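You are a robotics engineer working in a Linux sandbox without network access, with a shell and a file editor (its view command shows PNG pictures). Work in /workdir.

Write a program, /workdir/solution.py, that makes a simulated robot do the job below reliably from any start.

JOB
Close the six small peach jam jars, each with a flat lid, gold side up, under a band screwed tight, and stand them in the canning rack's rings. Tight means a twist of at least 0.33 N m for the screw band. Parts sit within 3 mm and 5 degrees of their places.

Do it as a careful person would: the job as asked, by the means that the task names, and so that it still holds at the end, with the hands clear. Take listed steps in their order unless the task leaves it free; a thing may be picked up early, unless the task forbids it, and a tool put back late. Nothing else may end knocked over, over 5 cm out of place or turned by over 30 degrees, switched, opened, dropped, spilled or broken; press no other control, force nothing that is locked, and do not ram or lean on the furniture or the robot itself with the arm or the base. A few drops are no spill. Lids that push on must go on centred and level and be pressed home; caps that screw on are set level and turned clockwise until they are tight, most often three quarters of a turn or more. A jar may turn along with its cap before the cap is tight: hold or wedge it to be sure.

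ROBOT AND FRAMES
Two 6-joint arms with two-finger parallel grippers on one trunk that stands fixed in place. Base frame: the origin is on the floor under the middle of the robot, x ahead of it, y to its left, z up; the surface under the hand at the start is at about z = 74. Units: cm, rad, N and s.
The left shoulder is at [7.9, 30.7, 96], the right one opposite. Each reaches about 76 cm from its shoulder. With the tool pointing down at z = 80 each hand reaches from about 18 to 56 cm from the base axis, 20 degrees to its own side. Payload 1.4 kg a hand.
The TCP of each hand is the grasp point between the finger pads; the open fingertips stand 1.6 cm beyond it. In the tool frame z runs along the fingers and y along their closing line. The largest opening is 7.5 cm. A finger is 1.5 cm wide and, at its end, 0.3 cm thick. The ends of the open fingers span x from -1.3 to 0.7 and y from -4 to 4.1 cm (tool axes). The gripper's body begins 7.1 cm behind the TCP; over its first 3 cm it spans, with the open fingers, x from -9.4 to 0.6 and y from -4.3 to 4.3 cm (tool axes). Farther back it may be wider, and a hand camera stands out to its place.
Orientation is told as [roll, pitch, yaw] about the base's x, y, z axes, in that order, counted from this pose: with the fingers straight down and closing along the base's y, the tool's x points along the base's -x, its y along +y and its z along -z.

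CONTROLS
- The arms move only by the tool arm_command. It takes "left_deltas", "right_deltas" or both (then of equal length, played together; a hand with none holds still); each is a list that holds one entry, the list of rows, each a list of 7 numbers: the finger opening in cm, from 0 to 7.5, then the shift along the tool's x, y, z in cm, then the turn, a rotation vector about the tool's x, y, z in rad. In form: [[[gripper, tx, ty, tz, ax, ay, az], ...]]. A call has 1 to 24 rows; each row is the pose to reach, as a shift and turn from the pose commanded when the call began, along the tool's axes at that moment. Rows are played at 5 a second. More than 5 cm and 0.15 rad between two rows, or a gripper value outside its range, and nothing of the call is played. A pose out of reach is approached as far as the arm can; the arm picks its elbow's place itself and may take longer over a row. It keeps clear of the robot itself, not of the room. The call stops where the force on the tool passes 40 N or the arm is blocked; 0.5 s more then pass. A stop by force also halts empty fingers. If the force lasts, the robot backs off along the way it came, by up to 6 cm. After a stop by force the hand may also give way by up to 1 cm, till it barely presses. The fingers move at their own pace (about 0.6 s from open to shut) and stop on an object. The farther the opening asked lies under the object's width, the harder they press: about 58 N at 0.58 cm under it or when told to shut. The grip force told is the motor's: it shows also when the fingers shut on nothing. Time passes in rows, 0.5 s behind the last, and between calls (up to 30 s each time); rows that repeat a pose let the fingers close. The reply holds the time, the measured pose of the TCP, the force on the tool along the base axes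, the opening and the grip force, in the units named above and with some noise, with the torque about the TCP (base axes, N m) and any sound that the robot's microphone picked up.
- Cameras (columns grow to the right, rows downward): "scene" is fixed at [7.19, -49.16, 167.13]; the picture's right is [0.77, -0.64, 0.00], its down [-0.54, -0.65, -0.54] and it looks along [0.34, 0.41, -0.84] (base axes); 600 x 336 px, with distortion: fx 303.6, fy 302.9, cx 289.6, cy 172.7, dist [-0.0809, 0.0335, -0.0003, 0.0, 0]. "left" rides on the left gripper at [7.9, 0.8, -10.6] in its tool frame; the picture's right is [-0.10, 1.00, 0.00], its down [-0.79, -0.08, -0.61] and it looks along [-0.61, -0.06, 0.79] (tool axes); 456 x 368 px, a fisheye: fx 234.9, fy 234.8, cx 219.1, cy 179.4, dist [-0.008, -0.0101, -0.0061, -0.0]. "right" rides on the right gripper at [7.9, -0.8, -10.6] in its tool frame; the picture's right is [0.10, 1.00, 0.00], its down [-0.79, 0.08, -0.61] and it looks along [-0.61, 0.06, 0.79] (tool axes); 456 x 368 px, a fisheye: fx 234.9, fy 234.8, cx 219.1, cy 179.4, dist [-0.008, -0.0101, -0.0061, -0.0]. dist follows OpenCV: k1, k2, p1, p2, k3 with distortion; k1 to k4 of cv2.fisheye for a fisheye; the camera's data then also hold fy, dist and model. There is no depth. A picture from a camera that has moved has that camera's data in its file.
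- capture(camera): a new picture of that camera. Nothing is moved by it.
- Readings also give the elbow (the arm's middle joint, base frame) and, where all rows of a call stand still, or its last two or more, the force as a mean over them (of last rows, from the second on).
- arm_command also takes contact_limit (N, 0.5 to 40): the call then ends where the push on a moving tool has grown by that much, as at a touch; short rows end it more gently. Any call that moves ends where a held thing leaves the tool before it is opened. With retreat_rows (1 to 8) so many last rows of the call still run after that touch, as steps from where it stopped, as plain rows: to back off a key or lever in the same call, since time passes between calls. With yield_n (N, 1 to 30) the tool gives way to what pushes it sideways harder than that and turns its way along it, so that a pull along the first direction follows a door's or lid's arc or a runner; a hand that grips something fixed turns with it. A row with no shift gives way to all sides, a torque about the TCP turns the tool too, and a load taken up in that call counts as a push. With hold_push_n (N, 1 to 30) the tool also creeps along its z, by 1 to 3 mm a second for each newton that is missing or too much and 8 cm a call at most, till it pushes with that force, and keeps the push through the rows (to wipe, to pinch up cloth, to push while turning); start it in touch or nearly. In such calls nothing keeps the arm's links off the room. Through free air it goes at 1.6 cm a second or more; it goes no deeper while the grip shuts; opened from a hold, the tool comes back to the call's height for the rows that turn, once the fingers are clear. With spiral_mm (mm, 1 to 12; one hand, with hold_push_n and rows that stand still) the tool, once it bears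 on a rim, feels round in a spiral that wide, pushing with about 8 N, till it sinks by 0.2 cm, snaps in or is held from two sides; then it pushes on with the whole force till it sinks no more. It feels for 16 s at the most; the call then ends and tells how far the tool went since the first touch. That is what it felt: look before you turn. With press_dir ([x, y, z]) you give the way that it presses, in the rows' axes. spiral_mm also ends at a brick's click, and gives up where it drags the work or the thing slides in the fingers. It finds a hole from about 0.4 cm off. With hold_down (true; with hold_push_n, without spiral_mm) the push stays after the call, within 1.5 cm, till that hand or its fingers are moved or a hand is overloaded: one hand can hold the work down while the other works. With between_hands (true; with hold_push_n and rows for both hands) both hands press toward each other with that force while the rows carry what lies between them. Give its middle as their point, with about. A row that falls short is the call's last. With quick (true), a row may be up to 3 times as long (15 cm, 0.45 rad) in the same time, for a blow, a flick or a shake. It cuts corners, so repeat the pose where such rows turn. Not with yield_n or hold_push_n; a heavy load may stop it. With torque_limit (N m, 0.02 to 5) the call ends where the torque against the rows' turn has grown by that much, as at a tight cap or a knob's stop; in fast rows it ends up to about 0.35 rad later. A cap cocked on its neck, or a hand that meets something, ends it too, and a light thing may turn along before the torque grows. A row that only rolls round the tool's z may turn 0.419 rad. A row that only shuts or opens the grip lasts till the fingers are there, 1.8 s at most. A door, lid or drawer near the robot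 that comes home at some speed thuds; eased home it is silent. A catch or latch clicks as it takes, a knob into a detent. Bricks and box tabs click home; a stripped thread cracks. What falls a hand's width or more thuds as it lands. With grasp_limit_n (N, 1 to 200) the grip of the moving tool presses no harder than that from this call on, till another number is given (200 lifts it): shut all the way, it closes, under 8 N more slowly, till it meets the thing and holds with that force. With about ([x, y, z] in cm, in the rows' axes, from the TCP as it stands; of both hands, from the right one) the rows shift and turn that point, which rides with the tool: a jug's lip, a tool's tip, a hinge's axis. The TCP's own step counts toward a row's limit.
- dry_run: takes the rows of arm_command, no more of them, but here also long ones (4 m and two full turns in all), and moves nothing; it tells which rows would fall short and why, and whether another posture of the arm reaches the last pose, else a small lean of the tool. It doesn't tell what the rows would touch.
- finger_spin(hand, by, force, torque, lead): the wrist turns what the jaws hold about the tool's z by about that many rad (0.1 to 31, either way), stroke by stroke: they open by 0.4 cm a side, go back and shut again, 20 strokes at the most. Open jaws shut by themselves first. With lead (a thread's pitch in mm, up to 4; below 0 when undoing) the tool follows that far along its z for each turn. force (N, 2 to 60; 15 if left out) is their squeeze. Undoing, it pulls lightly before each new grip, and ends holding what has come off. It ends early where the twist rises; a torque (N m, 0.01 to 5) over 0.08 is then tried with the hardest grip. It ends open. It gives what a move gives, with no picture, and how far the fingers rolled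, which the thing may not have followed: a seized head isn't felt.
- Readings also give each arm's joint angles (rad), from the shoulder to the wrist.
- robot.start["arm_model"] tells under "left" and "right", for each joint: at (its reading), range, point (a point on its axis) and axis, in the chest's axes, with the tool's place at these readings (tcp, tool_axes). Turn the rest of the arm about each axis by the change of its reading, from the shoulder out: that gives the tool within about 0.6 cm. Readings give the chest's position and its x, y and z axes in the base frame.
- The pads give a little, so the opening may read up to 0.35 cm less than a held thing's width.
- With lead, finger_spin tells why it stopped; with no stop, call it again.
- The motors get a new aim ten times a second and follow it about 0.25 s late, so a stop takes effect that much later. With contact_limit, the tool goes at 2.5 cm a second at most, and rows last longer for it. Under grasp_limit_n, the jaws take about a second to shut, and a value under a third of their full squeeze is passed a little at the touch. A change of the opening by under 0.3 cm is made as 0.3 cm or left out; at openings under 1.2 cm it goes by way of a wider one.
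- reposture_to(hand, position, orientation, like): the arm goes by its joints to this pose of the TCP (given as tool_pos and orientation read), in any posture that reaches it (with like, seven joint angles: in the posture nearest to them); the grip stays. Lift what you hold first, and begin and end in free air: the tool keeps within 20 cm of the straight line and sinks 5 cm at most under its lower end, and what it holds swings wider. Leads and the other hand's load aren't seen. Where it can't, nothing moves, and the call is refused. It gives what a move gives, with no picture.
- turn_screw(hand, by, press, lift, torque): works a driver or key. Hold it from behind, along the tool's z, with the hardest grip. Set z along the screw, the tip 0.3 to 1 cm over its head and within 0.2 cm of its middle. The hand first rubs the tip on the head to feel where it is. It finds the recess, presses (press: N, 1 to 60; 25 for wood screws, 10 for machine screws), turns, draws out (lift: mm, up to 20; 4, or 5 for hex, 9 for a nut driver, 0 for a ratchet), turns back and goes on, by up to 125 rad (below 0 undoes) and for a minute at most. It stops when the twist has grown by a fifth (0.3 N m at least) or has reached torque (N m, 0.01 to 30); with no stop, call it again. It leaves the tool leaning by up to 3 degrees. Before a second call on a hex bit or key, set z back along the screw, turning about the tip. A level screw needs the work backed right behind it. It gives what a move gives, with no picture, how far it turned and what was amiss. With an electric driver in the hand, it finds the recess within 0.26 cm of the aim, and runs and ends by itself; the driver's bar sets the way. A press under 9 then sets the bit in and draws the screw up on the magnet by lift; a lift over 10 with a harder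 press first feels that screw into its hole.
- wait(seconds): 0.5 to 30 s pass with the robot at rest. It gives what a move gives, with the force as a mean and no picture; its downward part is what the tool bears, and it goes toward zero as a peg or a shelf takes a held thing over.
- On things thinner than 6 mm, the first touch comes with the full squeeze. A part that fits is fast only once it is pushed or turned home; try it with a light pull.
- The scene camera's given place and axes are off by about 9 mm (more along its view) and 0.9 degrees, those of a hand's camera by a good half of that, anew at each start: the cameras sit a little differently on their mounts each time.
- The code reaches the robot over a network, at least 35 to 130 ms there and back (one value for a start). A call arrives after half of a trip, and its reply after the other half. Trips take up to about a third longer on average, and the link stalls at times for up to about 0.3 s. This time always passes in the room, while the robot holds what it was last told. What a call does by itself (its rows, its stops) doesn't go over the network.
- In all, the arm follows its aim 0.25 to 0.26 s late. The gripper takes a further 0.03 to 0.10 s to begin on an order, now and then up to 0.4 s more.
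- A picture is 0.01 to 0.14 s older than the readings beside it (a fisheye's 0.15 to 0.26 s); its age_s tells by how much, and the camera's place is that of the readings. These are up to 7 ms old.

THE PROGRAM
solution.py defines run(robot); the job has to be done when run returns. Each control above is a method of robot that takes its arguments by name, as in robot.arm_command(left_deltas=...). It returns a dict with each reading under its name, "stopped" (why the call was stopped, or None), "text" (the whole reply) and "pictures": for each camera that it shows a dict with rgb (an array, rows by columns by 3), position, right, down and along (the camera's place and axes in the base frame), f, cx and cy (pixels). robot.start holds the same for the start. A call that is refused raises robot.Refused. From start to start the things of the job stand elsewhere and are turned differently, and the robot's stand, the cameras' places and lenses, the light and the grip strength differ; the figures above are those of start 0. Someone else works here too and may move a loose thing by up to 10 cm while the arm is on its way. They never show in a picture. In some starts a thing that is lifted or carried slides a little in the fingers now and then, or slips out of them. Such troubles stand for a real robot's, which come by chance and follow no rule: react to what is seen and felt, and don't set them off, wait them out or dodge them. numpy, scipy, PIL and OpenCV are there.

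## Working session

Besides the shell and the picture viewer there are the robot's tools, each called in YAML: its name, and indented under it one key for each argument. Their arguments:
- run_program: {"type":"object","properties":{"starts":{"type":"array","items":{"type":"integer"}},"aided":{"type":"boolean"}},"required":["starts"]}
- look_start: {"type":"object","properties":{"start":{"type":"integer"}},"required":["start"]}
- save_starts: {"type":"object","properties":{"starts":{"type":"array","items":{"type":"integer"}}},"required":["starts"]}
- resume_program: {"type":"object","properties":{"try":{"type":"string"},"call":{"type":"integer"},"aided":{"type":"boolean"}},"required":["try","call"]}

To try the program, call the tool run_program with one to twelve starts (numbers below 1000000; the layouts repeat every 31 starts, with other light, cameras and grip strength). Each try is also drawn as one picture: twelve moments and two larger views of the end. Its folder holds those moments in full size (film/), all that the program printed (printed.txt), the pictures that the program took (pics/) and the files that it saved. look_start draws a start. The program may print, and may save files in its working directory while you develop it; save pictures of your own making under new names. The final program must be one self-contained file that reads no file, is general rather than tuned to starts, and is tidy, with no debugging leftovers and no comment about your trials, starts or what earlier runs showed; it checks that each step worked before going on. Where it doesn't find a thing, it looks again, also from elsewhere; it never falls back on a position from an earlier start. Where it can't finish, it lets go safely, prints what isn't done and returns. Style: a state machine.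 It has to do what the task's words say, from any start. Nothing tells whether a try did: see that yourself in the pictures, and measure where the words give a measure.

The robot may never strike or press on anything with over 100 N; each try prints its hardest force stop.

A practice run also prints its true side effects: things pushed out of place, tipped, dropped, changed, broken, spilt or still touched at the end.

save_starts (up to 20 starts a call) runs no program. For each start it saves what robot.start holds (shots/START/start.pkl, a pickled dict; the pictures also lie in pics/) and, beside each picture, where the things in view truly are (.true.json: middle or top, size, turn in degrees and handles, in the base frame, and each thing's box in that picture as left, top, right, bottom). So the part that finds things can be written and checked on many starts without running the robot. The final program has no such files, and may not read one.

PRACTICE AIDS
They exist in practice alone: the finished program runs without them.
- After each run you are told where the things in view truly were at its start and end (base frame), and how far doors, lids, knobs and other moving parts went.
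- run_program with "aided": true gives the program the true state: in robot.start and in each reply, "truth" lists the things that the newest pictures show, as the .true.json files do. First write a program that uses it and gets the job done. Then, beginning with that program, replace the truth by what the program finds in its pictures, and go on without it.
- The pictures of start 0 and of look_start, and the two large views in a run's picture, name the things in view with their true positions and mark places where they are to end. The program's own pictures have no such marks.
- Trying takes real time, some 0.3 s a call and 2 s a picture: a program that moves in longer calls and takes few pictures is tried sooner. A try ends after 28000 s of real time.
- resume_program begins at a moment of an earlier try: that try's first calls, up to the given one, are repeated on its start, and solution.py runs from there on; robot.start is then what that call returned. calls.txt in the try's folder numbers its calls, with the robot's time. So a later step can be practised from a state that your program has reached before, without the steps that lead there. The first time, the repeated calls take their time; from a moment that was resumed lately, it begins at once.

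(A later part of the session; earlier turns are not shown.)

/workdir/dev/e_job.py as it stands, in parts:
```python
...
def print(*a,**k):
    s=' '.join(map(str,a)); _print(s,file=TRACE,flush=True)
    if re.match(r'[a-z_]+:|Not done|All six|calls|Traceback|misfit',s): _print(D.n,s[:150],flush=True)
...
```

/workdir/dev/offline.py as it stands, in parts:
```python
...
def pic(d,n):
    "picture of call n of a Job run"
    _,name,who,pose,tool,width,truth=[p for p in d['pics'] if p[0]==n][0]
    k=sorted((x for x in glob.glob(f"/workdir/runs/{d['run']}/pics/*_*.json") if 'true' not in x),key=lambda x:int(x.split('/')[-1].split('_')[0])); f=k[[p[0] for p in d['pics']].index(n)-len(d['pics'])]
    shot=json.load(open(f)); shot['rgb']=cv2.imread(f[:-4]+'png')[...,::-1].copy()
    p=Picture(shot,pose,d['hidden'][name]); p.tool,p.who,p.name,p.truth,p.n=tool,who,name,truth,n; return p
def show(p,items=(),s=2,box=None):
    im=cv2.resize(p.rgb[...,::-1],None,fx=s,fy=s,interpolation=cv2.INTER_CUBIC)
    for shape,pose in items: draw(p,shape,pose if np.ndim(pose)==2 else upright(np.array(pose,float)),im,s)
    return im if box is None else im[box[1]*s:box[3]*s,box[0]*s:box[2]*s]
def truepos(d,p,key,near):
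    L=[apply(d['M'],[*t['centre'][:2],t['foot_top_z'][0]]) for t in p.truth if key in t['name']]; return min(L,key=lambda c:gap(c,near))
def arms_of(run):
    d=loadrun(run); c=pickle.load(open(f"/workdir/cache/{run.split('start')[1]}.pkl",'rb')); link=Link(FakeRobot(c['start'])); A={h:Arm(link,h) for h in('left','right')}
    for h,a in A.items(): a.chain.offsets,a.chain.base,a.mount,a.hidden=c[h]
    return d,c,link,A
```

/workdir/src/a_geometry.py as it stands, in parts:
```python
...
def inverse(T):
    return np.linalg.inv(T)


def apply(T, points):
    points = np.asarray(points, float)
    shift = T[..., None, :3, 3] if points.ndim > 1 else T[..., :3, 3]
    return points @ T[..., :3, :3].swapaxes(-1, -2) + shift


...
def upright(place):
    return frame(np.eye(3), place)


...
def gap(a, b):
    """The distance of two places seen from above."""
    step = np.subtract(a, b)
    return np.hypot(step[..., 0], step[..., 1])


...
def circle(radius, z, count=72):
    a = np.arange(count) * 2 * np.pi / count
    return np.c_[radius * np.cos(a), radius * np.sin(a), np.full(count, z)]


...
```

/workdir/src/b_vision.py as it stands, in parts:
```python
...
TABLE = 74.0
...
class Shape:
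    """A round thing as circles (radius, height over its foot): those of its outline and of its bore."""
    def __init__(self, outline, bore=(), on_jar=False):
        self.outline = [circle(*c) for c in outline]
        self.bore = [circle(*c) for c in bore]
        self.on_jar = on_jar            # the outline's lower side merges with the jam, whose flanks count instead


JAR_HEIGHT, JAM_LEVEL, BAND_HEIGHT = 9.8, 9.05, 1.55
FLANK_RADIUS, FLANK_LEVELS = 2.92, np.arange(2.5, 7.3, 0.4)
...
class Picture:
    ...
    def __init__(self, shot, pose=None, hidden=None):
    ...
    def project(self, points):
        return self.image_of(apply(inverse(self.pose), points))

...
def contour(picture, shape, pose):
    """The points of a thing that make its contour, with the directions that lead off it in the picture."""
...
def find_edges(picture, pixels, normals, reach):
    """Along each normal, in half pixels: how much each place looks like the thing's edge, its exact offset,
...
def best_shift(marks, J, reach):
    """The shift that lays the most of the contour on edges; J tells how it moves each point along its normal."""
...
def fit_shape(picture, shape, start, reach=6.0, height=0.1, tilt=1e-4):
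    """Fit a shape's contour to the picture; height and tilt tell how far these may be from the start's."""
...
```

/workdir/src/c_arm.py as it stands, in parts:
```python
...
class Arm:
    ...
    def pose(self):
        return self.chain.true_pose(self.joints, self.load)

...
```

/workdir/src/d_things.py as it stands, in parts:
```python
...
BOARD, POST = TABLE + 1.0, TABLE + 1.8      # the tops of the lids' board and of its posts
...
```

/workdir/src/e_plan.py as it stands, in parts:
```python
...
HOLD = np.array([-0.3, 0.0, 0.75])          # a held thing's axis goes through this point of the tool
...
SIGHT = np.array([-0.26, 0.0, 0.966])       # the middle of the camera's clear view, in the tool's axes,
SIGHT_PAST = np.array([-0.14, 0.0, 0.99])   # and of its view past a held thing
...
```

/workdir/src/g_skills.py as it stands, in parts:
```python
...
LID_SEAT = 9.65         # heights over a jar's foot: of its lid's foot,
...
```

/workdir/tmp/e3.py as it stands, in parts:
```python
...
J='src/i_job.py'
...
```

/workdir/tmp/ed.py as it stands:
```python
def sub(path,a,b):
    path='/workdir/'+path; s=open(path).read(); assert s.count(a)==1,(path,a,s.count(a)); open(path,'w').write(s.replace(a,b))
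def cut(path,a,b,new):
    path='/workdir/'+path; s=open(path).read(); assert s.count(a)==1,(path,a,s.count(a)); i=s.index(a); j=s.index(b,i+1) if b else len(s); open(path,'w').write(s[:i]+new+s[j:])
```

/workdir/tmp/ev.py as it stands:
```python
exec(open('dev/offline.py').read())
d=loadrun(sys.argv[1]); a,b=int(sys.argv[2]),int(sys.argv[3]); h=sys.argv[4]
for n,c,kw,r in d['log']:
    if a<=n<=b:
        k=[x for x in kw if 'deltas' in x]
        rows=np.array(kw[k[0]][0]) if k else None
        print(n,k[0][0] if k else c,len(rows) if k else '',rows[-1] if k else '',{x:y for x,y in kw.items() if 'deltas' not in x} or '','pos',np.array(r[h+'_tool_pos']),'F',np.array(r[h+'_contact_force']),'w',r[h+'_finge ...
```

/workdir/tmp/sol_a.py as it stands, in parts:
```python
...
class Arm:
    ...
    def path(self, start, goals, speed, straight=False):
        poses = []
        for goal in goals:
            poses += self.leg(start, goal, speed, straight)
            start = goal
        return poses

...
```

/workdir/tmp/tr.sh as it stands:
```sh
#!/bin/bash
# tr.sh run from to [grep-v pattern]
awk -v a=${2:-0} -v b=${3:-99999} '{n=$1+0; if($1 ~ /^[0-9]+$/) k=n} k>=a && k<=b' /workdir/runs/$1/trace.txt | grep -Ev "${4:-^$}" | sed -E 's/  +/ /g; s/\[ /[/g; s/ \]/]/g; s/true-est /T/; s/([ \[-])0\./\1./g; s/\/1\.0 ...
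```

```bash
cd /workdir && python3 tmp/ev.py 025_start2 1065 1080 left | cut -c1-120 | sed -E 's/  +/ /g'; tmp/tr.sh 025_start3 755 772;  tmp/tr.sh 025_start3 1218 1246; grep -E 'OFF' runs/025_start[237]/trace.txt | sed -E 's/  +/ /g; s/runs.025_start//; s/trace.txt//; s/true-est//; s/\[ /[/g; s/ \]/]/g; s/ t0//' | awk '{printf "%s | ", $0} NR%2==0 {print ""}'
```

```text
1065 l 5 [ 7.5 3.46 -0.33 5.8 0.01 -0. 0.01] pos [ 28.5 -12.77 86.57] F [ 1.7 -2.7 -0.2] w 7.5 0.1 
1066 l 4 [ 7.5 0.08 -0.09 -0.41 0. -0.01 0. ] pos [ 28.32 -12.61 86.81] F [ 0.8 -1.4 0.6] w 7.5 0.0 
1068 l 4 [ 7.5 -0.05 -0.14 -0.11 0. -0. 0. ] pos [ 28.11 -12.57 86.88] F [ 0.4 -0.4 0. ] w 7.5 0.1 
1069 l 7 [ 7.5 0.41 0.04 1.63 -0. -0. -0. ] pos [ 28.28 -12.93 86.3 ] F [-0.2 -0.5 2.6] w 7.5 0.0 
1070 l 9 [ 7.5 1.19 0.06 2.51 -0. 0.02 -0. ] pos [ 29.6 -13.32 85.83] F [0.5 0.8 7.7] w 7.5 0.0 
1071 l 6 [ 7.5 0.89 0.18 -0.97 0.05 0.07 -0.01] pos [ 28.09 -11.63 83.84] F [-0.7 0.8 0.3] w 7.5 0.1 
1072 l 7 [ 7.5 -1.64 0.64 -2.2 -0.04 -0.06 -0. ] pos [ 28.69 -11.91 85.42] F [-0.4 -0.7 -0.6] w 7.5 0.0 
1073 l 6 [ 7.5 -0.73 0.3 -0.78 -0.02 -0.03 0. ] pos [ 29.04 -12.21 86.52] F [ 0.4 -0.9 -0.5] w 7.5 0.1 
1074 l 4 [ 7.5 0.01 0.15 0.15 -0. 0. 0. ] pos [ 29.06 -12.2 86.51] F [-0.4 0.6 -0.5] w 7.5 0.0 
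1075 l 4 [ 7.5 0. 0.13 0.14 -0. 0. 0. ] pos [ 29.3 -12.3 86.8] F [-0.5 0.5 -0.3] w 7.5 0.1 
1076 l 7 [ 7.5 0.69 -0.03 1.49 -0. 0.01 -0. ] pos [ 29.37 -12.49 86.44] F [0.2 0.3 6.5] w 7.5 0.0 
1077 l 4 [ 7.5 0.13 -0.15 -0.67 -0. 0.02 -0. ] pos [ 29.31 -12.46 86.51] F [-0.3 1.1 1.7] w 7.5 0.0 
1078 l 4 [ 7.5 0.11 -0.11 -0.59 0. 0.01 -0. ] pos [ 29.13 -12.17 86.51] F [-0.4 0. -0.3] w 7.5 0.1 
1079 l 4 [ 7.5 -0.2 -0.08 -0.48 0. -0.01 0. ] pos [ 28.87 -11.73 86.55] F [0.8 0.5 0.2] w 7.5 0.1 
1080 l 4 [ 7.5 -0.67 -0.04 -0.29 0. -0.03 0. ] pos [ 29.19 -12.07 86.78] F [-0.3 0.6 -0.4] w 7.5 0.0 
 756 last_loo LID d[.32 -.2 .01] s0.63 T[-.64 .12 -.03]
 759 grasp [57.72 -37.07 75.82] F[.8 . 1.8] M[. .03 -.02] w6.54
 760 lift [57.37 -37.03 77.48] F[.5 -.7 -1.6] M[. -.05 .01] w6.54
 761 check_ho LID d[.21 -.09 .] s0.68 T[-.62 .32 -.21] t1
 763 locate JAR d[.1 .5 .] s0.78 T[.01 -.09 -.]
 763 check_ho LID d[-.04 -.06 -.] s0.51 T[-.41 -.13 .07]
 765 hover_over [30.62 -15.64 84.63] F[-.5 -.2 -.4] M[.01 . -.01] w6.54
 766 jam [.12 -.16 .] T[-.11 .07 -.]
 769 press_down 83.11 [30.24 -15.96 83.11] F[-1.4 .5 .6] M[-.08 .02 .03] w6.54
put_lid: the lid finds no jar under it
770 RECOVER 
 1218 last_loo BAND_ON_JAR d[.13 -.06 .01] s0.80 T[-.07 -.05 -.1]
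 1223 grasp [29.12 -15.18 74.09] F[-2.2 -.9 .1] M[.13 -.04 -.01] w7.07
 1225 lift [28.97 -15.24 76.27] F[-.4 1. -5.5] M[.03 .02 -.02] w7.07
 1227 rack_shift [-.19 .18 .]
 1236 release [43.57 -1.3 74.6] ring[-.13 .16 .05] F[-1.4 -1.1 .9] M[.08 -.1 .] w7.07
1238 CHECK_IN_RING 
 1240 locate BAND_ON_JAR d[-.11 .3 .02] s0.83 T[-.05 -.2 -.07]
 1240 rack_shift [-.15 .26 .]
 1240 OFF [-.09 .19 .] T[-.3 .25 -.05]
1240 CENTRE_IN_RING 
 1242 locate BAND_ON_JAR d[-. -.05 .01] s0.92 T[-.05 -.16 -.08]
 1245 last_loo BAND_ON_JAR d[-.23 -.4 -.] s0.56 T[.18 .25 -.08]
 1245 jam None
centre_in_ring: the closed jar has moved
1245 RECOVER 
2/: 205 OFF [-0.48 0.26 0.]  [-0.4 0.34 -0.05] | 2/: 229 OFF [0.02 0.18 0.]  [0.1 0.24 -0.05] | 
2/: 256 OFF [-0.07 -0.03 0.]  [0.11 0.04 -0.05] | 2/: 455 OFF [-0.5 -0. -0.]  [-0.46 0.11 -0.05] | 
2/: 483 OFF [-0.14 0.11 -0.]  [-0.17 0.21 -0.05] | 2/: 504 OFF [0.07 0.05 -0.]  [0.03 0.21 -0.05] | 
2/: 681 OFF [-0.41 0.23 0.]  [-0.32 0.26 -0.05] | 2/: 706 OFF [0.01 0.07 0.]  [0.08 0.07 -0.05] | 
2/: 891 OFF [-0.34 0.06 -0.]  [-0.39 0.13 -0.05] | 2/: 918 OFF [0.02 0.03 -0.]  [0.01 0.14 -0.05] | 
2/: 1284 OFF [-0.14 0.1 -0.]  [-0.04 0.09 -0.05] | 3/: 208 OFF [0.15 0.1 0.]  [-0.1 0.05 -0.05] | 
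3/: 239 OFF [0.05 0.24 0.]  [-0.1 0.25 -0.05] | 3/: 269 OFF [-0.06 -0.06 0.]  [-0.2 -0.05 -0.05] | 
3/: 420 OFF [-0.35 0.15 0.]  [-0.4 0.11 -0.05] | 3/: 461 OFF [-0. 0.2 0.]  [0. 0.1 -0.05] | 
3/: 488 OFF [0.01 -0.05 -0.]  [-0. -0.1 -0.05] | 3/: 1063 OFF [-0.03 -0.03 -0.]  [-0. -0.05 -0.05] | 
3/: 1240 OFF [-0.09 0.19 0.]  [-0.3 0.25 -0.05] | 3/: 1369 OFF [-0.05 -0.03 -0.]  [-0.2 0.05 -0.05] | 
7/: 226 OFF [-0.25 0.2 0.]  [-0.3 0.15 -0.05] | 7/: 245 OFF [0. 0.06 0.]  [-0.1 0.05 -0.05] | 
7/: 676 OFF [-0.27 0.27 -0.]  [-0.3 0.3 -0.05] | 7/: 695 OFF [0.03 0.05 -0.]  [-0. 0.1 -0.05] | 
```

```bash
cd /workdir && sed -n 1,205p src/b_vision.py
```

```text
# ---------------------------------------------------------------- the things' shapes

TABLE = 74.0
RACK_FLOOR, PLATE = TABLE + 0.55, TABLE + 0.72      # where the jars stand, and where the rack's holes appear
HOLE_PITCH, HOLE_COUNT = 2.0, np.array([14, 9])


class Shape:
    """A round thing as circles (radius, height over its foot): those of its outline and of its bore."""

    def __init__(self, outline, bore=(), on_jar=False):
        self.outline = [circle(*c) for c in outline]
        self.bore = [circle(*c) for c in bore]
        self.on_jar = on_jar            # the outline's lower side merges with the jam, whose flanks count instead


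JAR_HEIGHT, JAM_LEVEL, BAND_HEIGHT = 9.8, 9.05, 1.55
FLANK_RADIUS, FLANK_LEVELS = 2.92, np.arange(2.5, 7.3, 0.4)
JAR = Shape([(2.86, JAM_LEVEL)], on_jar=True)     # the glass hardly shows; the jam's top does
LID_ON_JAR = Shape([(3.35, 9.94), (3.33, 10.03)], on_jar=True)
BAND_ON_JAR = Shape([(3.59, 9.85), (3.5, 10.15)], on_jar=True)
LOOSE_ON_JAR = Shape([(3.59, 10.4), (3.5, 10.7)], on_jar=True)
LID = Shape([(3.35, 0.34), (3.33, 0.43)])
BAND = Shape([(3.59, 0.1), (3.59, 1.25), (3.5, BAND_HEIGHT)], [(2.8, BAND_HEIGHT), (3.55, 0.0)])


# ---------------------------------------------------------------- pictures

class Picture:
    """A hand camera's picture, with the camera's true pose in the base frame."""

    def __init__(self, shot, pose=None, hidden=None):
        self.rgb = shot["rgb"]
        self.focal = np.array([shot["f"], shot["fy"]])
        self.centre = np.array([shot["cx"], shot["cy"]])
        self.dist = np.array(shot["dist"])
        U, _, V = np.linalg.svd(np.array([shot["right"], shot["down"], shot["along"]], float).T)
        self.read_pose = frame(U @ V, shot["position"])
        self.pose = self.read_pose if pose is None else pose
        rows, columns = np.indices(self.rgb.shape[:2])
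        self.clear = np.hypot(columns - self.centre[0], rows - self.centre[1]) < 232
        if hidden is not None:
            self.clear &= ~hidden
        self.balance()

    def balance(self):
        """Colours relative to the table's, with their brightness, strength and redness."""
        image = cv2.GaussianBlur(self.rgb.astype(np.float32), (0, 0), 0.5) + 4
        pixels = image[self.clear][::7]
        pixels = pixels[pixels.sum(1) > np.percentile(pixels.sum(1), 45)]
        tint = pixels[:, 2] / pixels[:, 0]
        white = np.median(pixels[tint >= np.percentile(tint, 45)], axis=0)
        self.balanced = (image / white).astype(np.float32)
        red, green, blue = np.moveaxis(self.balanced, 2, 0)
        self.bright = (red + green + blue) / 3
        self.colour = (red - blue) / (red + blue + 0.05)
        self.redness = (red - green) / (np.maximum(red - blue, 0) + 0.08)

    def bend(self, angle):
        return np.polyval([*self.dist[::-1], 1.0], angle * angle)

    def image_of(self, local):
        radius = np.hypot(local[..., 0], local[..., 1]) + 1e-9
        angle = np.minimum(np.arctan2(radius, local[..., 2]), 1.4)
        return local[..., :2] * (angle * self.bend(angle) / radius)[..., None] * self.focal + self.centre

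    def project(self, points):
        return self.image_of(apply(inverse(self.pose), points))

    def on_plane(self, pixels, z):
        """Where the pixels' rays meet the level z; NaN for rays that look too flat."""
        flat = (np.asarray(pixels, float) - self.centre) / self.focal
        radius = np.linalg.norm(flat, axis=-1, keepdims=True) + 1e-9
        angle = radius
        for _ in range(8):
            angle = radius / self.bend(angle)
        rays = np.concatenate([flat / radius * np.sin(angle), np.cos(angle)], axis=-1) @ self.pose[:3, :3].T
        drop = np.where(rays[..., 2:] < -0.25, rays[..., 2:], np.nan)
        return self.pose[:3, 3] + rays * (z - self.pose[2, 3]) / drop

    def sample(self, image, pixels, border=0.0):
        grid = np.asarray(pixels, np.float32)
        grid = grid.reshape(len(grid), -1, 2)
        values = cv2.remap(image.astype(np.float32), grid, None, cv2.INTER_LINEAR, borderValue=border)
        return values.reshape(np.shape(pixels)[:-1] + image.shape[2:])

    def sees(self, pixels):
        return self.sample(self.clear, pixels) > 0.99


def contour(picture, shape, pose):
    """The points of a thing that make its contour, with the directions that lead off it in the picture."""
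    points, normals = [], []
    for circles, side in ((shape.outline, 1), (shape.bore, -1)):
        if not circles:
            continue
        drawn = [picture.project(apply(pose, c)) for c in circles]
        hull = cv2.convexHull(np.vstack(drawn).astype(np.float32))
        for own, pixels in zip(circles, drawn):
            along = np.roll(pixels, -1, axis=0) - np.roll(pixels, 1, axis=0)
            normal = along[:, ::-1] * [1, -1] / (np.linalg.norm(along, axis=1)[:, None] + 1e-9)
            normal *= side * np.sign(np.sum(normal * (pixels - pixels.mean(0))))
            if side > 0:
                keep = [cv2.pointPolygonTest(hull, tuple(p), True) < 0.05 for p in pixels.tolist()]
            else:
                others = [d.astype(np.float32) for d in drawn if d is not pixels]
                keep = [all(cv2.pointPolygonTest(d, tuple(p), False) > 0 for d in others) for p in pixels.tolist()]
            if shape.on_jar:
                up = picture.project(apply(pose, own + [0, 0, 0.1])) - pixels
                keep = keep & (np.sum(normal * up, axis=1) > -0.1 * np.linalg.norm(up, axis=1))
            points.append(own[keep])
            normals.append(normal[keep])
    x, y, z = apply(inverse(pose), picture.pose[:3, 3])
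    if shape.on_jar and np.hypot(x, y) > max(z - JAR_HEIGHT, 2 * FLANK_RADIUS):
        for side in (-1, 1):
            angle = np.arctan2(y, x) + side * np.arccos(FLANK_RADIUS / np.hypot(x, y))
            out = np.array([np.cos(angle), np.sin(angle), 0.0])
            flank = FLANK_RADIUS * out + np.outer(FLANK_LEVELS, [0, 0, 1])
            normal = picture.project(apply(pose, flank + 0.1 * out)) - picture.project(apply(pose, flank))
            points.append(flank)
            normals.append(normal / np.linalg.norm(normal, axis=1)[:, None])
    return np.vstack(points), np.vstack(normals)


def find_edges(picture, pixels, normals, reach):
    """Along each normal, in half pixels: how much each place looks like the thing's edge, its exact offset,
    and whether the contour is in view there.

    The edge is the last step before an even background, which a highlight on the rim does not mislead."""
    steps = np.arange(-reach - 4, reach + 5.51, 0.5)
    lines = pixels[:, None] + steps[:, None] * normals[:, None]
    seen, colour, rgb = picture.sees(lines), picture.sample(picture.colour, lines), picture.sample(picture.balanced, lines)
    change = np.linalg.norm(rgb[:, 3:-1] - rgb[:, 1:-3] + 0.5 * (rgb[:, 4:] - rgb[:, :-4]), axis=-1)
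    here = np.arange(8, len(steps) - 11)
    before, step, after = (change[:, here - 2 + k] for k in (-1, 0, 1))
    beyond = np.max([change[:, here - 2 + k] for k in (4, 5, 6, 7)], axis=0)
    inside, outside = np.maximum(colour[:, here - 3], colour[:, here - 8]), colour[:, here + 4]
    marks = ramp(step / (beyond + 0.06), 0.55, 1.3) * (0.3 + 0.7 * ramp(inside - outside, 0.0, 0.15)) * (inside > 0.08)
    marks *= (step > 0.07) & (step >= before) & (step >= after) & seen[:, here - 4] & seen[:, here + 4]
    fine = np.clip(0.5 * (after - before) / np.maximum(2 * step - before - after, 1e-6), -1, 1)
    return marks, steps[here] + 0.5 * fine, seen[:, here[len(here) // 2]]


def best_shift(marks, J, reach):
    """The shift that lays the most of the contour on edges; J tells how it moves each point along its normal."""
    sizes, axes = np.linalg.eigh(2 * J.T @ J / len(J))
    grid = np.mgrid[-reach:reach + 0.1:0.5, -reach:reach + 0.1:0.5].reshape(2, -1).T
    shifts = grid / np.sqrt(sizes) @ axes.T
    marks = cv2.GaussianBlur(np.pad(marks, ((0, 0), (4, 4))), (9, 1), 1.3)
    index = np.clip(np.round(2 * (shifts @ J.T + reach)).astype(int) + 4, 0, marks.shape[1] - 1)
    scores = marks[np.arange(len(J)), index].sum(axis=1) * (1 - 0.1 * np.sum(grid ** 2, axis=1) / reach ** 2)
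    return shifts[np.argmax(scores)]


class Fit:
    """A thing's pose from its contour, with the shares of the contour that are in view and that agree."""

    def __init__(self, pose, seen, support):
        self.pose, self.seen, self.support = pose, seen, support
        self.place = pose[:3, 3]
        self.tilt = float(np.arccos(np.clip(pose[2, 2], -1, 1)))


def fit_shape(picture, shape, start, reach=6.0, height=0.1, tilt=1e-4):
    """Fit a shape's contour to the picture; height and tilt tell how far these may be from the start's."""
    state = np.zeros(5)

    def placed(x):
        return frame(rot([x[3], x[4], 0]) @ start[:3, :3], start[:3, 3] + x[:3])

    for span, freedom in ((reach, None), (3.0, 0.3), (2.0, 1.0), (2.0, 1.0)):
        points, normals = contour(picture, shape, placed(state))
        pixels = picture.project(apply(placed(state), points))
        marks, offsets, seen = find_edges(picture, pixels, normals, span)
        distinct = marks.any(axis=1)
        if distinct.sum() < 10:
            return Fit(placed(state), seen.mean(), 0.0)
        J = np.stack([np.sum((picture.project(apply(placed(state + d), points)) - pixels) * normals, axis=1) / 1e-3
                      for d in 1e-3 * np.eye(5)], axis=1)
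        if freedom is None:
            state[:2] = best_shift(marks, J[:, :2], span)
            continue
        offsets = offsets[np.arange(len(J)), np.argmax(marks * np.exp(-0.5 * (offsets / span) ** 2), axis=1)]
        prior = 1 / np.array([5.0, 5.0, height * freedom, tilt * freedom, tilt * freedom])
        step = np.zeros(5)
        for width in (span / 2, 0.7, 0.5, 0.5):
            weight = distinct / (1 + ((offsets - J @ step) / width) ** 2) ** 2
            normal = J.T @ (J * weight[:, None]) + np.diag(prior ** 2)
            step = np.linalg.solve(normal, J.T @ (weight * offsets) - prior ** 2 * state)
        state += step
    tolerance = max(0.8, 0.07 * np.linalg.norm(J[:, :2], axis=1).max())
    agree = distinct & (np.abs(offsets - J @ step) < tolerance)
    return Fit(placed(state), seen.mean(), agree.sum() / max(seen.sum(), 1))


def dark_spots(picture):
    """Small dark spots on a light ground: their pixels, and their places if they are the rack's holes."""
    grey = cv2.GaussianBlur(picture.bright, (0, 0), 0.35)
    ground = cv2.morphologyEx(grey, cv2.MORPH_CLOSE, cv2.getStructuringElement(cv2.MORPH_ELLIPSE, (15, 15)))
    depth = (ground - grey) / (ground + 0.03)
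    spots = []
    count, labels, boxes, _ = cv2.connectedComponentsWithStats(((depth > 0.27) & (ground > 0.35) & picture.clear).astype(np.uint8))
    for i in range(1, count):
        x, y, w, h, area = boxes[i]
        if 3 <= area <= 170 and area >= 0.5 * w * h and max(w, h) <= min(17, 3 * min(w, h)) and min(x, y) >= 2:
```

```bash
cd /workdir && cat > tmp/shapes.py <<'E'
exec(open('dev/offline.py').read())
import re
def cases(runs,name,whos):
    for r in runs:
        d,c,link,A=arms_of(r); info={p[0]:p for p in d['pics']}; done=set()
        for l in open(f'runs/{r}/trace.txt'):
            m=re.match(r'\s+(\d+) (\w+) (\w+) d\[.*\] s([\d.]+)',l)
            if not m or m[3]!=name or m[2] not in whos or (m[1],m[2]) in done: continue
            done.add((m[1],m[2])); n=int(m[1]); p=pic(d,n); a=A[p.name]; sh=globals()[name]; top=sh.outline[-1][0,2]
            if m[2]=='locate':
                z0=TABLE if name!='LID' else POST
                ray=p.tool[:3,:3]@(SIGHT if info[n][5]>7.4 else SIGHT_PAST); o=p.pose[:3,3]
                key={'LID':'lid','BAND':'band'}.get(name,'jam jar')
                if name=='LID' and info[n][4][2,3]>87: z0=TABLE+LID_SEAT
                q=o+ray*(z0+top-o[2])/ray[2]; q[2]=z0
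            else:
                q=apply(p.tool,HOLD); key={'LID':'lid','BAND':'band'}.get(name,'jam jar'); q[2]=TABLE if name!='LID' else POST
            try:
                t=truepos(d,p,key,q)
                if gap(t,q)<2: q[2]=t[2] if m[2]!='check_ho' else q[2]; q[:2]=t[:2] if m[2]=='locate' else q[:2]
                else: t=None
            except ValueError: t=None
            if m[2]=='check_ho':
                if t is None: continue
                q=t.copy()
            if name=='BAND_ON_JAR' and t is None: continue
            yield r,n,m[2],p,q,t,float(m[4])
if __name__=='__main__':
    name=sys.argv[1]; sh=globals()[name]; ims=[]
    L=list(cases(sys.argv[3:],name,[sys.argv[2]])); print(len(L))
    for r,n,who,p,q,t,s0 in L[::max(1,len(L)//8)][:8]:
        f=fit_shape(p,sh,upright(q),12.0,0.4)
        print(r,n,p.name,'s0',s0,'s %.2f'%f.support,f.place-q,None if t is None else t-f.place)
        im=show(p,[(sh,f.pose)],3); u=(p.project(f.place+[0,0,sh.outline[-1][0,2]-1*sh.on_jar])+.5)*3
        ims.append(cv2.resize(cv2.getRectSubPix(im,(480,480),u.tolist()),(350,350),interpolation=cv2.INTER_AREA))
    ims+=[0*ims[0]]*(8-len(ims)); cv2.imwrite('tmp/a.png',np.vstack([np.hstack(ims[:4]),np.hstack(ims[4:])]))
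E
rm -f tmp/a.png; python3 tmp/shapes.py BAND_ON_JAR last_loo 025_start2 025_start3 025_start7
```

```text
28
025_start2 162 left s0 0.57 s 0.60 [ 0.15 -0.07 -0.03] [0.07 0.69 0.03]
025_start2 429 left s0 0.61 s 0.62 [ 0.7  -0.42 -0.12] [-0.54  1.16  0.12]
025_start2 650 left s0 0.56 s 0.71 [0.03 0.01 0.36] [ 0.36  0.35 -0.36]
025_start2 896 left s0 0.78 s 0.82 [0.01 0.14 0.08] [-0.03  0.05 -0.08]
025_start2 1248 left s0 0.63 s 0.64 [ 0.11 -0.14  0.16] [ 0.12  0.56 -0.16]
025_start3 244 right s0 0.71 s 0.80 [ 0.18 -0.25  0.15] [-0.19  0.09 -0.15]
025_start3 466 left s0 0.76 s 0.76 [ 0.07 -0.11  0.03] [ 0.02  0.02 -0.03]
025_start3 1218 right s0 0.8 s 0.86 [ 0.06 -0.11  0.14] [-0.03 -0.02 -0.14]
```

View /workdir/tmp/a.png

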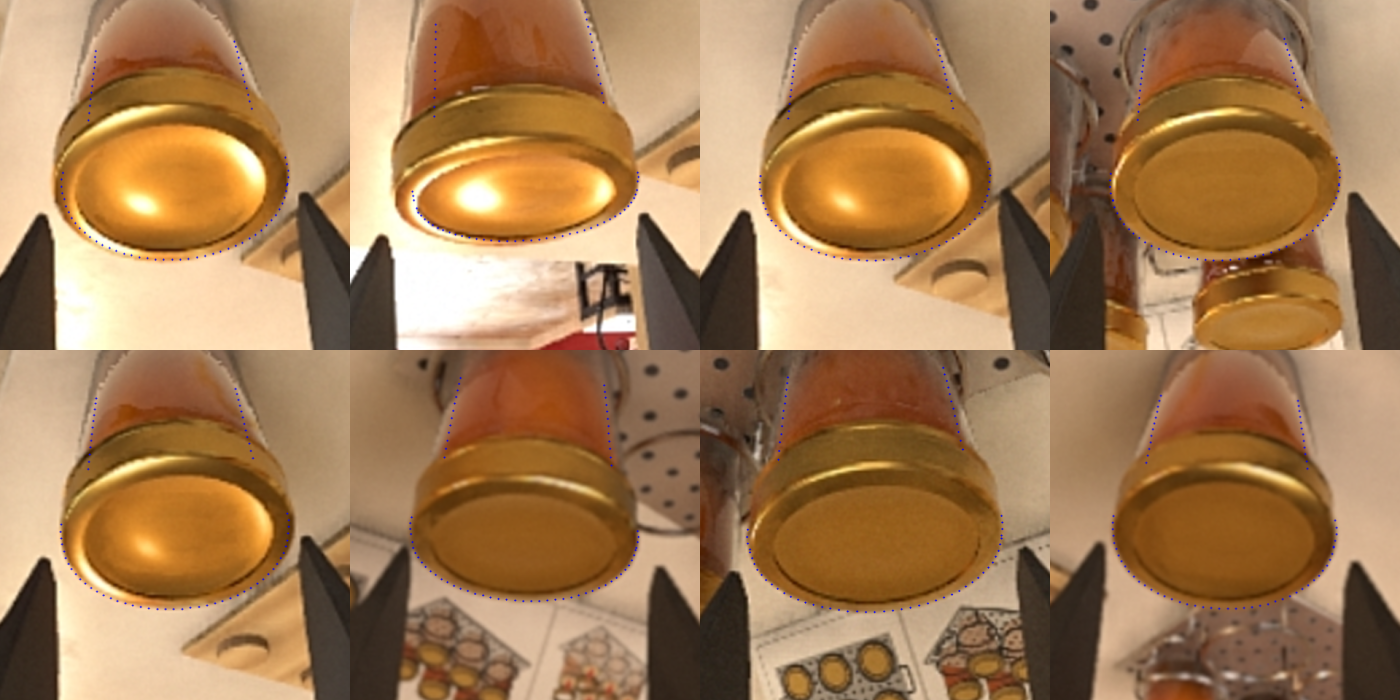

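```bash
cd /workdir && cat tmp/ed.py && python3 - <<'E'
import sys; sys.path.insert(0,'tmp')
from ed import *
f='src/b_vision.py'
sub(f,'''    def __init__(self, outline, bore=(), on_jar=False):
        self.outline = [circle(*c) for c in outline]
        self.bore = [circle(*c) for c in bore]
        self.on_jar = on_jar            # the outline's lower side merges with the jam, whose flanks count instead
''','''    def __init__(self, outline, bore=(), on_jar=False):
        self.outline = [circle(*c) for c in outline]
        self.bore = [circle(*c) for c in bore]
        self.on_jar = on_jar            # the outline's lower side merges with the jam, whose flanks count instead
        radius, bottom = outline[0]
        top = max(z for r, z in outline if r == radius)
        self.wall = (FLANK_RADIUS, FLANK_LEVELS) if on_jar else (radius, np.arange(bottom + 0.15, top, 0.15))
''')
sub(f,'''BAND_ON_JAR = Shape([(3.59, 9.85), (3.5, 10.15)], on_jar=True)
LOOSE_ON_JAR = Shape([(3.59, 10.4), (3.5, 10.7)], on_jar=True)
LID = Shape([(3.35, 0.34), (3.33, 0.43)])
BAND = Shape([(3.59, 0.1), (3.59, 1.25), (3.5, BAND_HEIGHT)], [(2.8, BAND_HEIGHT), (3.55, 0.0)])
''','''LID = Shape([(3.35, 0.34), (3.33, 0.43)])
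BAND_OUTLINE = np.array([(3.62, 0.05), (3.62, 1.25), (3.53, BAND_HEIGHT)])
BAND = Shape(BAND_OUTLINE, [(2.8, BAND_HEIGHT), (3.55, 0.0)])
BAND_ON_JAR, LOOSE_ON_JAR = (Shape(BAND_OUTLINE + [0, level]) for level in (8.6, 9.15))
''')
sub(f,'''    x, y, z = apply(inverse(pose), picture.pose[:3, 3])
    if shape.on_jar and np.hypot(x, y) > max(z - JAR_HEIGHT, 2 * FLANK_RADIUS):
        for side in (-1, 1):
            angle = np.arctan2(y, x) + side * np.arccos(FLANK_RADIUS / np.hypot(x, y))
            out = np.array([np.cos(angle), np.sin(angle), 0.0])
            flank = FLANK_RADIUS * out + np.outer(FLANK_LEVELS, [0, 0, 1])
''','''    (x, y, z), (radius, levels) = apply(inverse(pose), picture.pose[:3, 3]), shape.wall
    if len(levels) and np.hypot(x, y) > max(z - JAR_HEIGHT if shape.on_jar else 0.5 * (z - levels[-1]), 2 * radius):
        for side in (-1, 1):
            angle = np.arctan2(y, x) + side * np.arccos(radius / np.hypot(x, y))
            out = np.array([np.cos(angle), np.sin(angle), 0.0])
            flank = radius * out + np.outer(levels, [0, 0, 1])
''')
E
rm -f tmp/a.png; python3 tmp/shapes.py BAND_ON_JAR last_loo 025_start2 025_start3 025_start7
```

```text
def sub(path,a,b):
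    path='/workdir/'+path; s=open(path).read(); assert s.count(a)==1,(path,a,s.count(a)); open(path,'w').write(s.replace(a,b))
def cut(path,a,b,new):
    path='/workdir/'+path; s=open(path).read(); assert s.count(a)==1,(path,a,s.count(a)); i=s.index(a); j=s.index(b,i+1) if b else len(s); open(path,'w').write(s[:i]+new+s[j:])
28
025_start2 162 left s0 0.57 s 0.63 [-0.18  0.32 -0.07] [0.4  0.3  0.07]
025_start2 429 left s0 0.61 s 0.60 [0.34 0.06 0.02] [-0.19  0.68 -0.02]
025_start2 650 left s0 0.56 s 0.57 [0.03 0.1  0.01] [ 0.36  0.26 -0.01]
025_start2 896 left s0 0.78 s 0.79 [0.03 0.13 0.04] [-0.05  0.05 -0.04]
025_start2 1248 left s0 0.63 s 0.72 [ 0.1  -0.05  0.19] [ 0.14  0.46 -0.19]
025_start3 244 right s0 0.71 s 0.84 [ 0.21 -0.22  0.11] [-0.22  0.07 -0.11]
025_start3 466 left s0 0.76 s 0.89 [ 0.14 -0.13 -0.03] [-0.06  0.05  0.03]
025_start3 1218 right s0 0.8 s 0.89 [ 0.15 -0.04  0.04] [-0.11 -0.09 -0.04]
```

View /workdir/tmp/a.png

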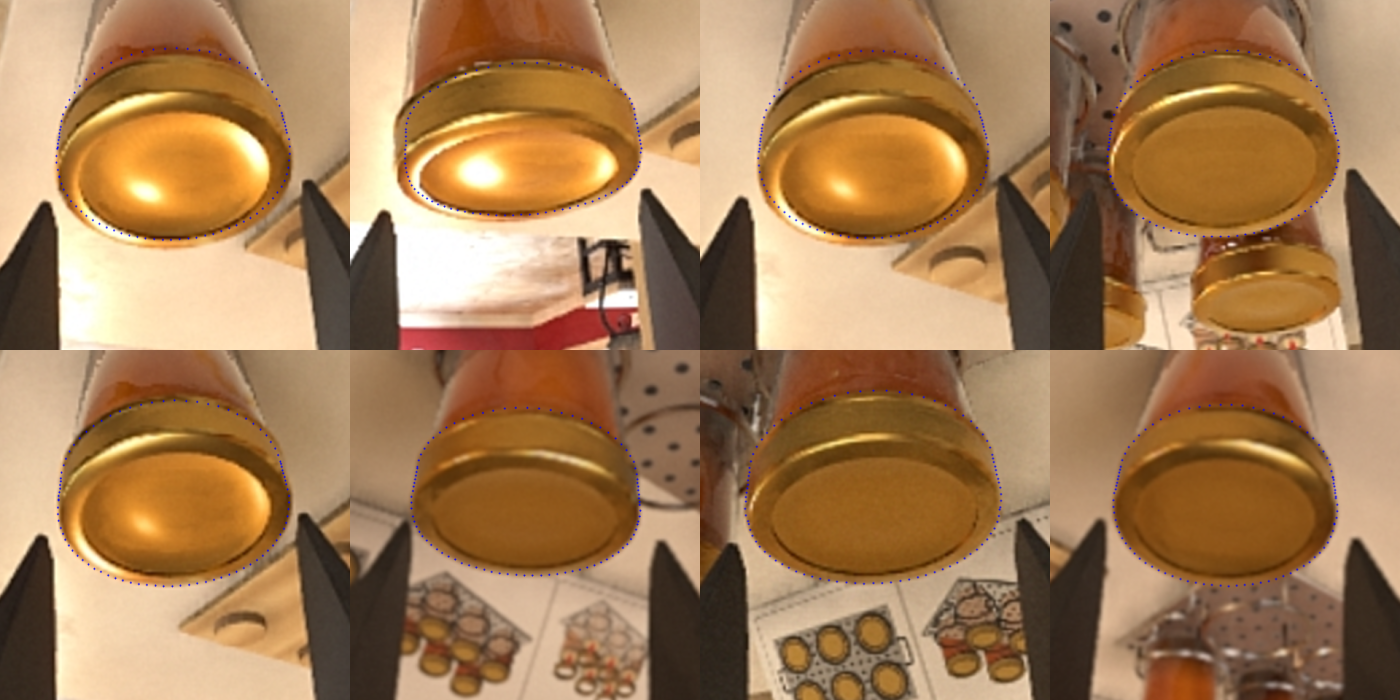

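```bash
cd /workdir && cat > tmp/marks.py <<'E'
import sys; args=sys.argv[1:]
__name__='x'; exec(open('tmp/shapes.py').read())
name=args[0]; sh=globals()[name]; ims=[]
for spec in args[2:]:
    r,n0=spec.split(':')
    for r,n,who,p,q,t,s0 in cases([r],name,[args[1]]):
        if n!=int(n0): continue
        f=fit_shape(p,sh,upright(q),12.0,0.2); pts,nr=contour(p,sh,f.pose); px=p.project(apply(f.pose,pts)); m,o,seen=find_edges(p,px,nr,9.0)
        im=show(p,[],4)
        for i,k in zip(*np.nonzero(m>0.15)):
            u=(px[i]+o[i,k]*nr[i]+.5)*4-.5; cv2.circle(im,tuple(np.round(u).astype(int).tolist()),2 if m[i,k]>.6 else 1,(255,0,0) if m[i,k]>.6 else (0,160,0),-1)
        ims.append(cv2.getRectSubPix(im,(640,520),((px.mean(0)+.5)*4).tolist())); print(f.support)
cv2.imwrite('tmp/a.png',np.hstack(ims))
E
rm -f tmp/a.png; python3 tmp/marks.py BAND_ON_JAR last_loo 025_start2:162 025_start2:429
```

```text
0.6630434782608695
0.6263736263736264
```

View /workdir/tmp/a.png

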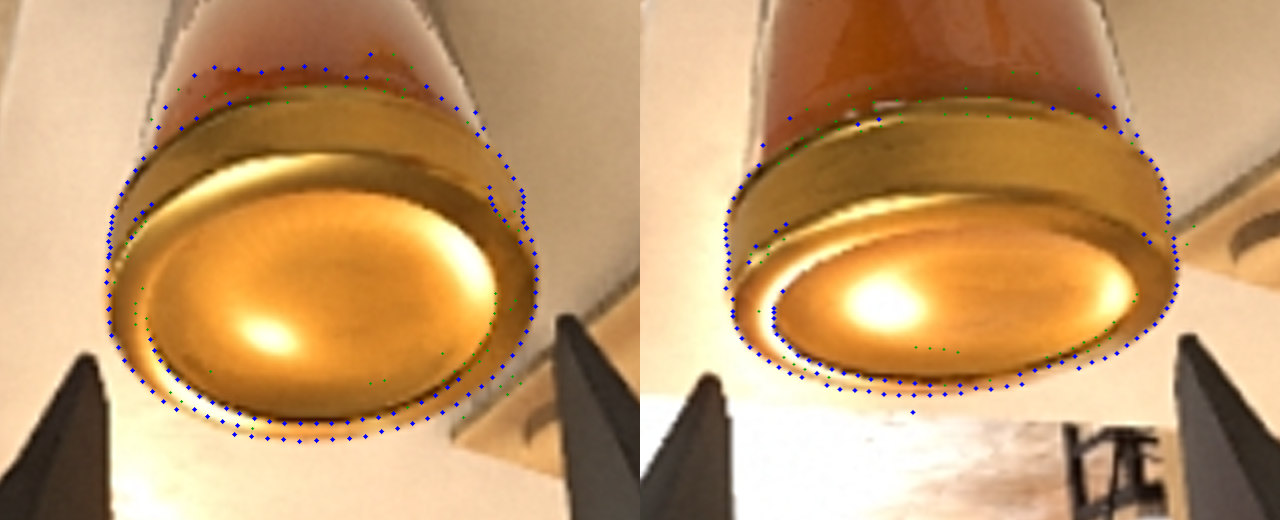

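```bash
cd /workdir && python3 - <<'E'
import sys; sys.path.insert(0,'tmp')
from ed import *
f='src/b_vision.py'
cut(f,'def best_shift(','class Fit:','''def best_shift(marks, J, reach, height):
    """The shift that lays the most of the contour on edges; J tells how it moves each point along its normal."""
    sizes, axes = np.linalg.eigh(2 * J[:, :2].T @ J[:, :2] / len(J))
    grid = np.mgrid[-reach:reach + 0.1:0.5, -reach:reach + 0.1:0.5].reshape(2, -1).T
    flat = np.c_[grid / np.sqrt(sizes) @ axes.T, np.zeros(len(grid))]
    nearer = np.r_[-np.linalg.lstsq(J[:, :2], J[:, 2], rcond=None)[0], 1.0]
    marks = cv2.GaussianBlur(np.pad(marks, ((0, 0), (4, 4))), (9, 1), 1.3)
    options = []
    for rise in np.linspace(-2, 2, 9) if height > 0.1 else [0.0]:
        shifts = flat + rise * height * nearer
        index = np.clip(np.round(2 * (shifts @ J.T + reach)).astype(int) + 4, 0, marks.shape[1] - 1)
        scores = marks[np.arange(len(J)), index].sum(axis=1) * (1 - 0.1 * np.sum(grid ** 2, axis=1) / reach ** 2 - 0.02 * rise ** 2)
        options.append((scores.max(), *shifts[np.argmax(scores)]))
    return max(options)[1:]


''')
sub(f,"state[:2] = best_shift(marks, J[:, :2], span)","state[:3] = best_shift(marks, J[:, :3], span, height)")
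sub(f,"prior = 1 / np.array([5.0, 5.0, height * freedom, tilt * freedom, tilt * freedom])","prior = 1 / np.array([5.0, 5.0, height, tilt * freedom, tilt * freedom])")
E
cat > tmp/shapes2.py <<'E'
import sys; args=sys.argv[1:]
__name__='x'; exec(open('tmp/shapes.py').read())
name=args[0]; sh=globals()[name]; H=float(args[2]); by={}
for r,n,who,p,q,t,s0 in cases(args[3:],name,[args[1]]):
    f=fit_shape(p,sh,upright(q),12.0,H); by.setdefault(r[4:]+p.name[0],[]).append(f"{n}:{s0:.2f}>{f.support:.2f}/{f.place[2]-q[2]:+.2f}".replace('0.','.'))
for k,v in by.items(): print(k,' '.join(v))
E
python3 tmp/shapes2.py BAND_ON_JAR last_loo 0.25 025_start2 025_start3 025_start7;  python3 tmp/shapes2.py BAND last_loo 0.25 025_start2 025_start3 025_start7 025_start14; python3 tmp/shapes2.py LID last_loo 0.25 025_start2 025_start3 025_start7 025_start14; python3 tmp/shapes2.py JAR last_loo 0.25 025_start2 025_start3 025_start7 025_start14
```

```text
start2l 162:.57>.89/+.32 210:.81>.89/+.01 236:.81>.85/+.07 429:.61>.84/+.40 460:.70>.79/-.01 489:.76>.78/-.01 650:.56>.88/+.33 686:.76>.90/+.08 849:.56>.89/+.36 896:.78>.80/+.04 1067:.59>.89/+.35 1167:.51>.88/+.36 1248:.63>.84/+.30
start3r 163:.64>.64/+.03 214:.64>.75/+.14 244:.71>.82/+.11 1218:.80>.89/+.04 1245:.56>.79/+.15 1352:.70>.73/+.05
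start3l 398:.58>.95/+.28 426:.76>.76/-.01 466:.76>.89/-.03 611:.57>.85/+.25 1036:.69>.82/+.26
start7r 199:.58>.82/+.07 230:.74>.89/+.04
start7l 653:.60>.89/+.28 680:.75>.86/+.00
start2r 98:.93>.81/+.00 320:.06>.06/+.00 362:.80>.77/-.03 566:.93>.94/+.13 587:.86>.82/-.06 789:.89>.87/-.09 1003:.89>.83/-.10 1381:.92>.91/-.04
start2l 765:.93>.85/-.07 979:.99>.93/-.07 1359:.98>.88/-.06
start3r 97:.88>.81/+.06 336:.86>.80/+.15 548:.78>.72/-.06 962:.80>.75/-.00 1153:.81>.77/-.03 1460:.72>.72/+.03
start3l 939:.99>.91/-.12 1125:.96>.90/-.16 1429:.91>.87/-.16
start7r 115:.83>.76/+.16 134:.86>.79/+.09 342:.00>.00/+.00 387:.76>.72/+.13 410:.90>.81/+.26
start7l 754:.83>.72/-.05 846:.93>.82/+.05 936:.80>.75/-.10
start14r 97:.60>.64/+.18 118:.80>.82/+.16
start2r 70:.81>.82/+.10 291:.77>.78/+.06 537:.73>.84/+.11 735:.91>.84/+.16 950:.79>.84/+.21 1325:.88>.85/+.15
start3r 70:.66>.81/+.28 304:.75>.87/+.22 521:.84>.83/+.19 756:.63>.84/+.32 885:.64>.84/+.32 913:.66>.67/+.27 1097:.79>.87/+.30 1401:.59>.80/+.40
start7r 74:.69>.74/+.20 98:.67>.65/+.17 276:.75>.81/+.29 303:.83>.75/+.36 323:.87>.87/+.17 724:.68>.92/+.18
start14r 69:.78>.74/+.10
start2l 45:.69>.82/+.17 261:.61>.75/+.15 510:.61>.82/+.21 710:.67>.73/+.15 922:.62>.79/+.19 1291:.65>.82/+.23
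start3l 45:.56>.70/+.19 276:.76>.79/+.06 492:.82>.84/+.07 725:.78>.76/+.03 1070:.78>.78/+.14 1375:.72>.72/-.00
start7r 45:.89>.91/+.03
start7l 251:.73>.81/+.18 699:.70>.84/+.17
start14l 44:.91>.91/+.12
```

```bash
cd /workdir && cat > tmp/shapes3.py <<'E'
import sys; args=sys.argv[1:]
__name__='x'; exec(open('tmp/shapes.py').read())
for name in args[0].split(','):
  for who in args[1].split(','):
    sh=globals()[name]; R=[]
    for r,n,w,p,q,t,s0 in cases(args[2:],name,[who]):
        f=fit_shape(p,sh,upright(q),12.0,0.3)
        if f.support>0.5:
            top=f.place+[0,0,sh.outline[-1][0,2]]; v=top-p.pose[:3,3]; rad=v*[1,1,0]/np.hypot(*v[:2])
            R.append((p.name=='left',f.support,f.place[2]-q[2],-v[2],np.hypot(*v[:2]),np.nan if t is None else (f.place-t)@rad))
    R=np.array(R)
    for h in (0,1):
        if len(R) and (R[:,0]==h).any(): x=R[R[:,0]==h]; print(name,who,'rl'[h],len(x),'s %.2f dz %+.2f±%.2f drop %.0f out %.0f radial err %+.2f±%.2f'%(x[:,1].mean(),np.median(x[:,2]),x[:,2].std(),x[:,3].mean(),x[:,4].mean(),np.nanmedian(x[:,5]),np.nanstd(x[:,5])))
E
python3 tmp/shapes3.py LID,BAND,JAR,LID_ON_JAR,BAND_ON_JAR locate,last_loo,check_ho 025_start2 025_start3 025_start7 025_start14 024_start0 2>&1 | grep -v -i warn
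```

```text
LID locate r 45 s 0.91 dz +0.07±0.10 drop 18 out 8 radial err +0.04±0.19
LID last_loo r 23 s 0.81 dz +0.21±0.12 drop 12 out 10 radial err +0.08±0.23
LID check_ho r 34 s 0.73 dz +0.19±0.11 drop 10 out 10 radial err -0.00±0.25
BAND locate r 24 s 0.71 dz +0.01±0.11 drop 20 out 5 radial err -0.01±0.13
BAND locate l 9 s 0.77 dz -0.14±0.09 drop 19 out 8 radial err +0.05±0.05
BAND last_loo r 21 s 0.80 dz +0.03±0.10 drop 13 out 8 radial err +0.01±0.11
BAND last_loo l 9 s 0.85 dz -0.07±0.06 drop 12 out 8 radial err +0.03±0.04
BAND check_ho r 18 s 0.75 dz +0.08±0.12 drop 12 out 8 radial err +0.11±0.15
BAND check_ho l 4 s 0.71 dz +0.10±0.23 drop 12 out 5 radial err +0.08±0.09
JAR locate r 21 s 0.77 dz +0.08±0.22 drop 20 out 6 radial err +0.02±0.12
JAR locate l 17 s 0.83 dz +0.01±0.05 drop 16 out 13 radial err +0.13±0.21
JAR last_loo r 1 s 0.91 dz +0.03±0.00 drop 15 out 5 radial err +0.21±0.00
JAR last_loo l 17 s 0.80 dz +0.15±0.08 drop 10 out 12 radial err -0.10±0.21
LID_ON_JAR locate r 17 s 0.96 dz +0.13±0.07 drop 20 out 3 radial err +0.21±0.12
LID_ON_JAR locate l 9 s 0.76 dz +0.24±0.17 drop 17 out 11 radial err +1.14±0.63
BAND_ON_JAR locate r 17 s 0.86 dz -0.06±0.03 drop 19 out 14 radial err +0.19±0.08
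BAND_ON_JAR locate l 48 s 0.80 dz -0.07±0.16 drop 18 out 14 radial err +0.14±0.09
BAND_ON_JAR last_loo r 9 s 0.80 dz +0.07±0.05 drop 9 out 12 radial err +0.14±0.08
BAND_ON_JAR last_loo l 25 s 0.84 dz +0.08±0.16 drop 9 out 12 radial err +0.12±0.10
```

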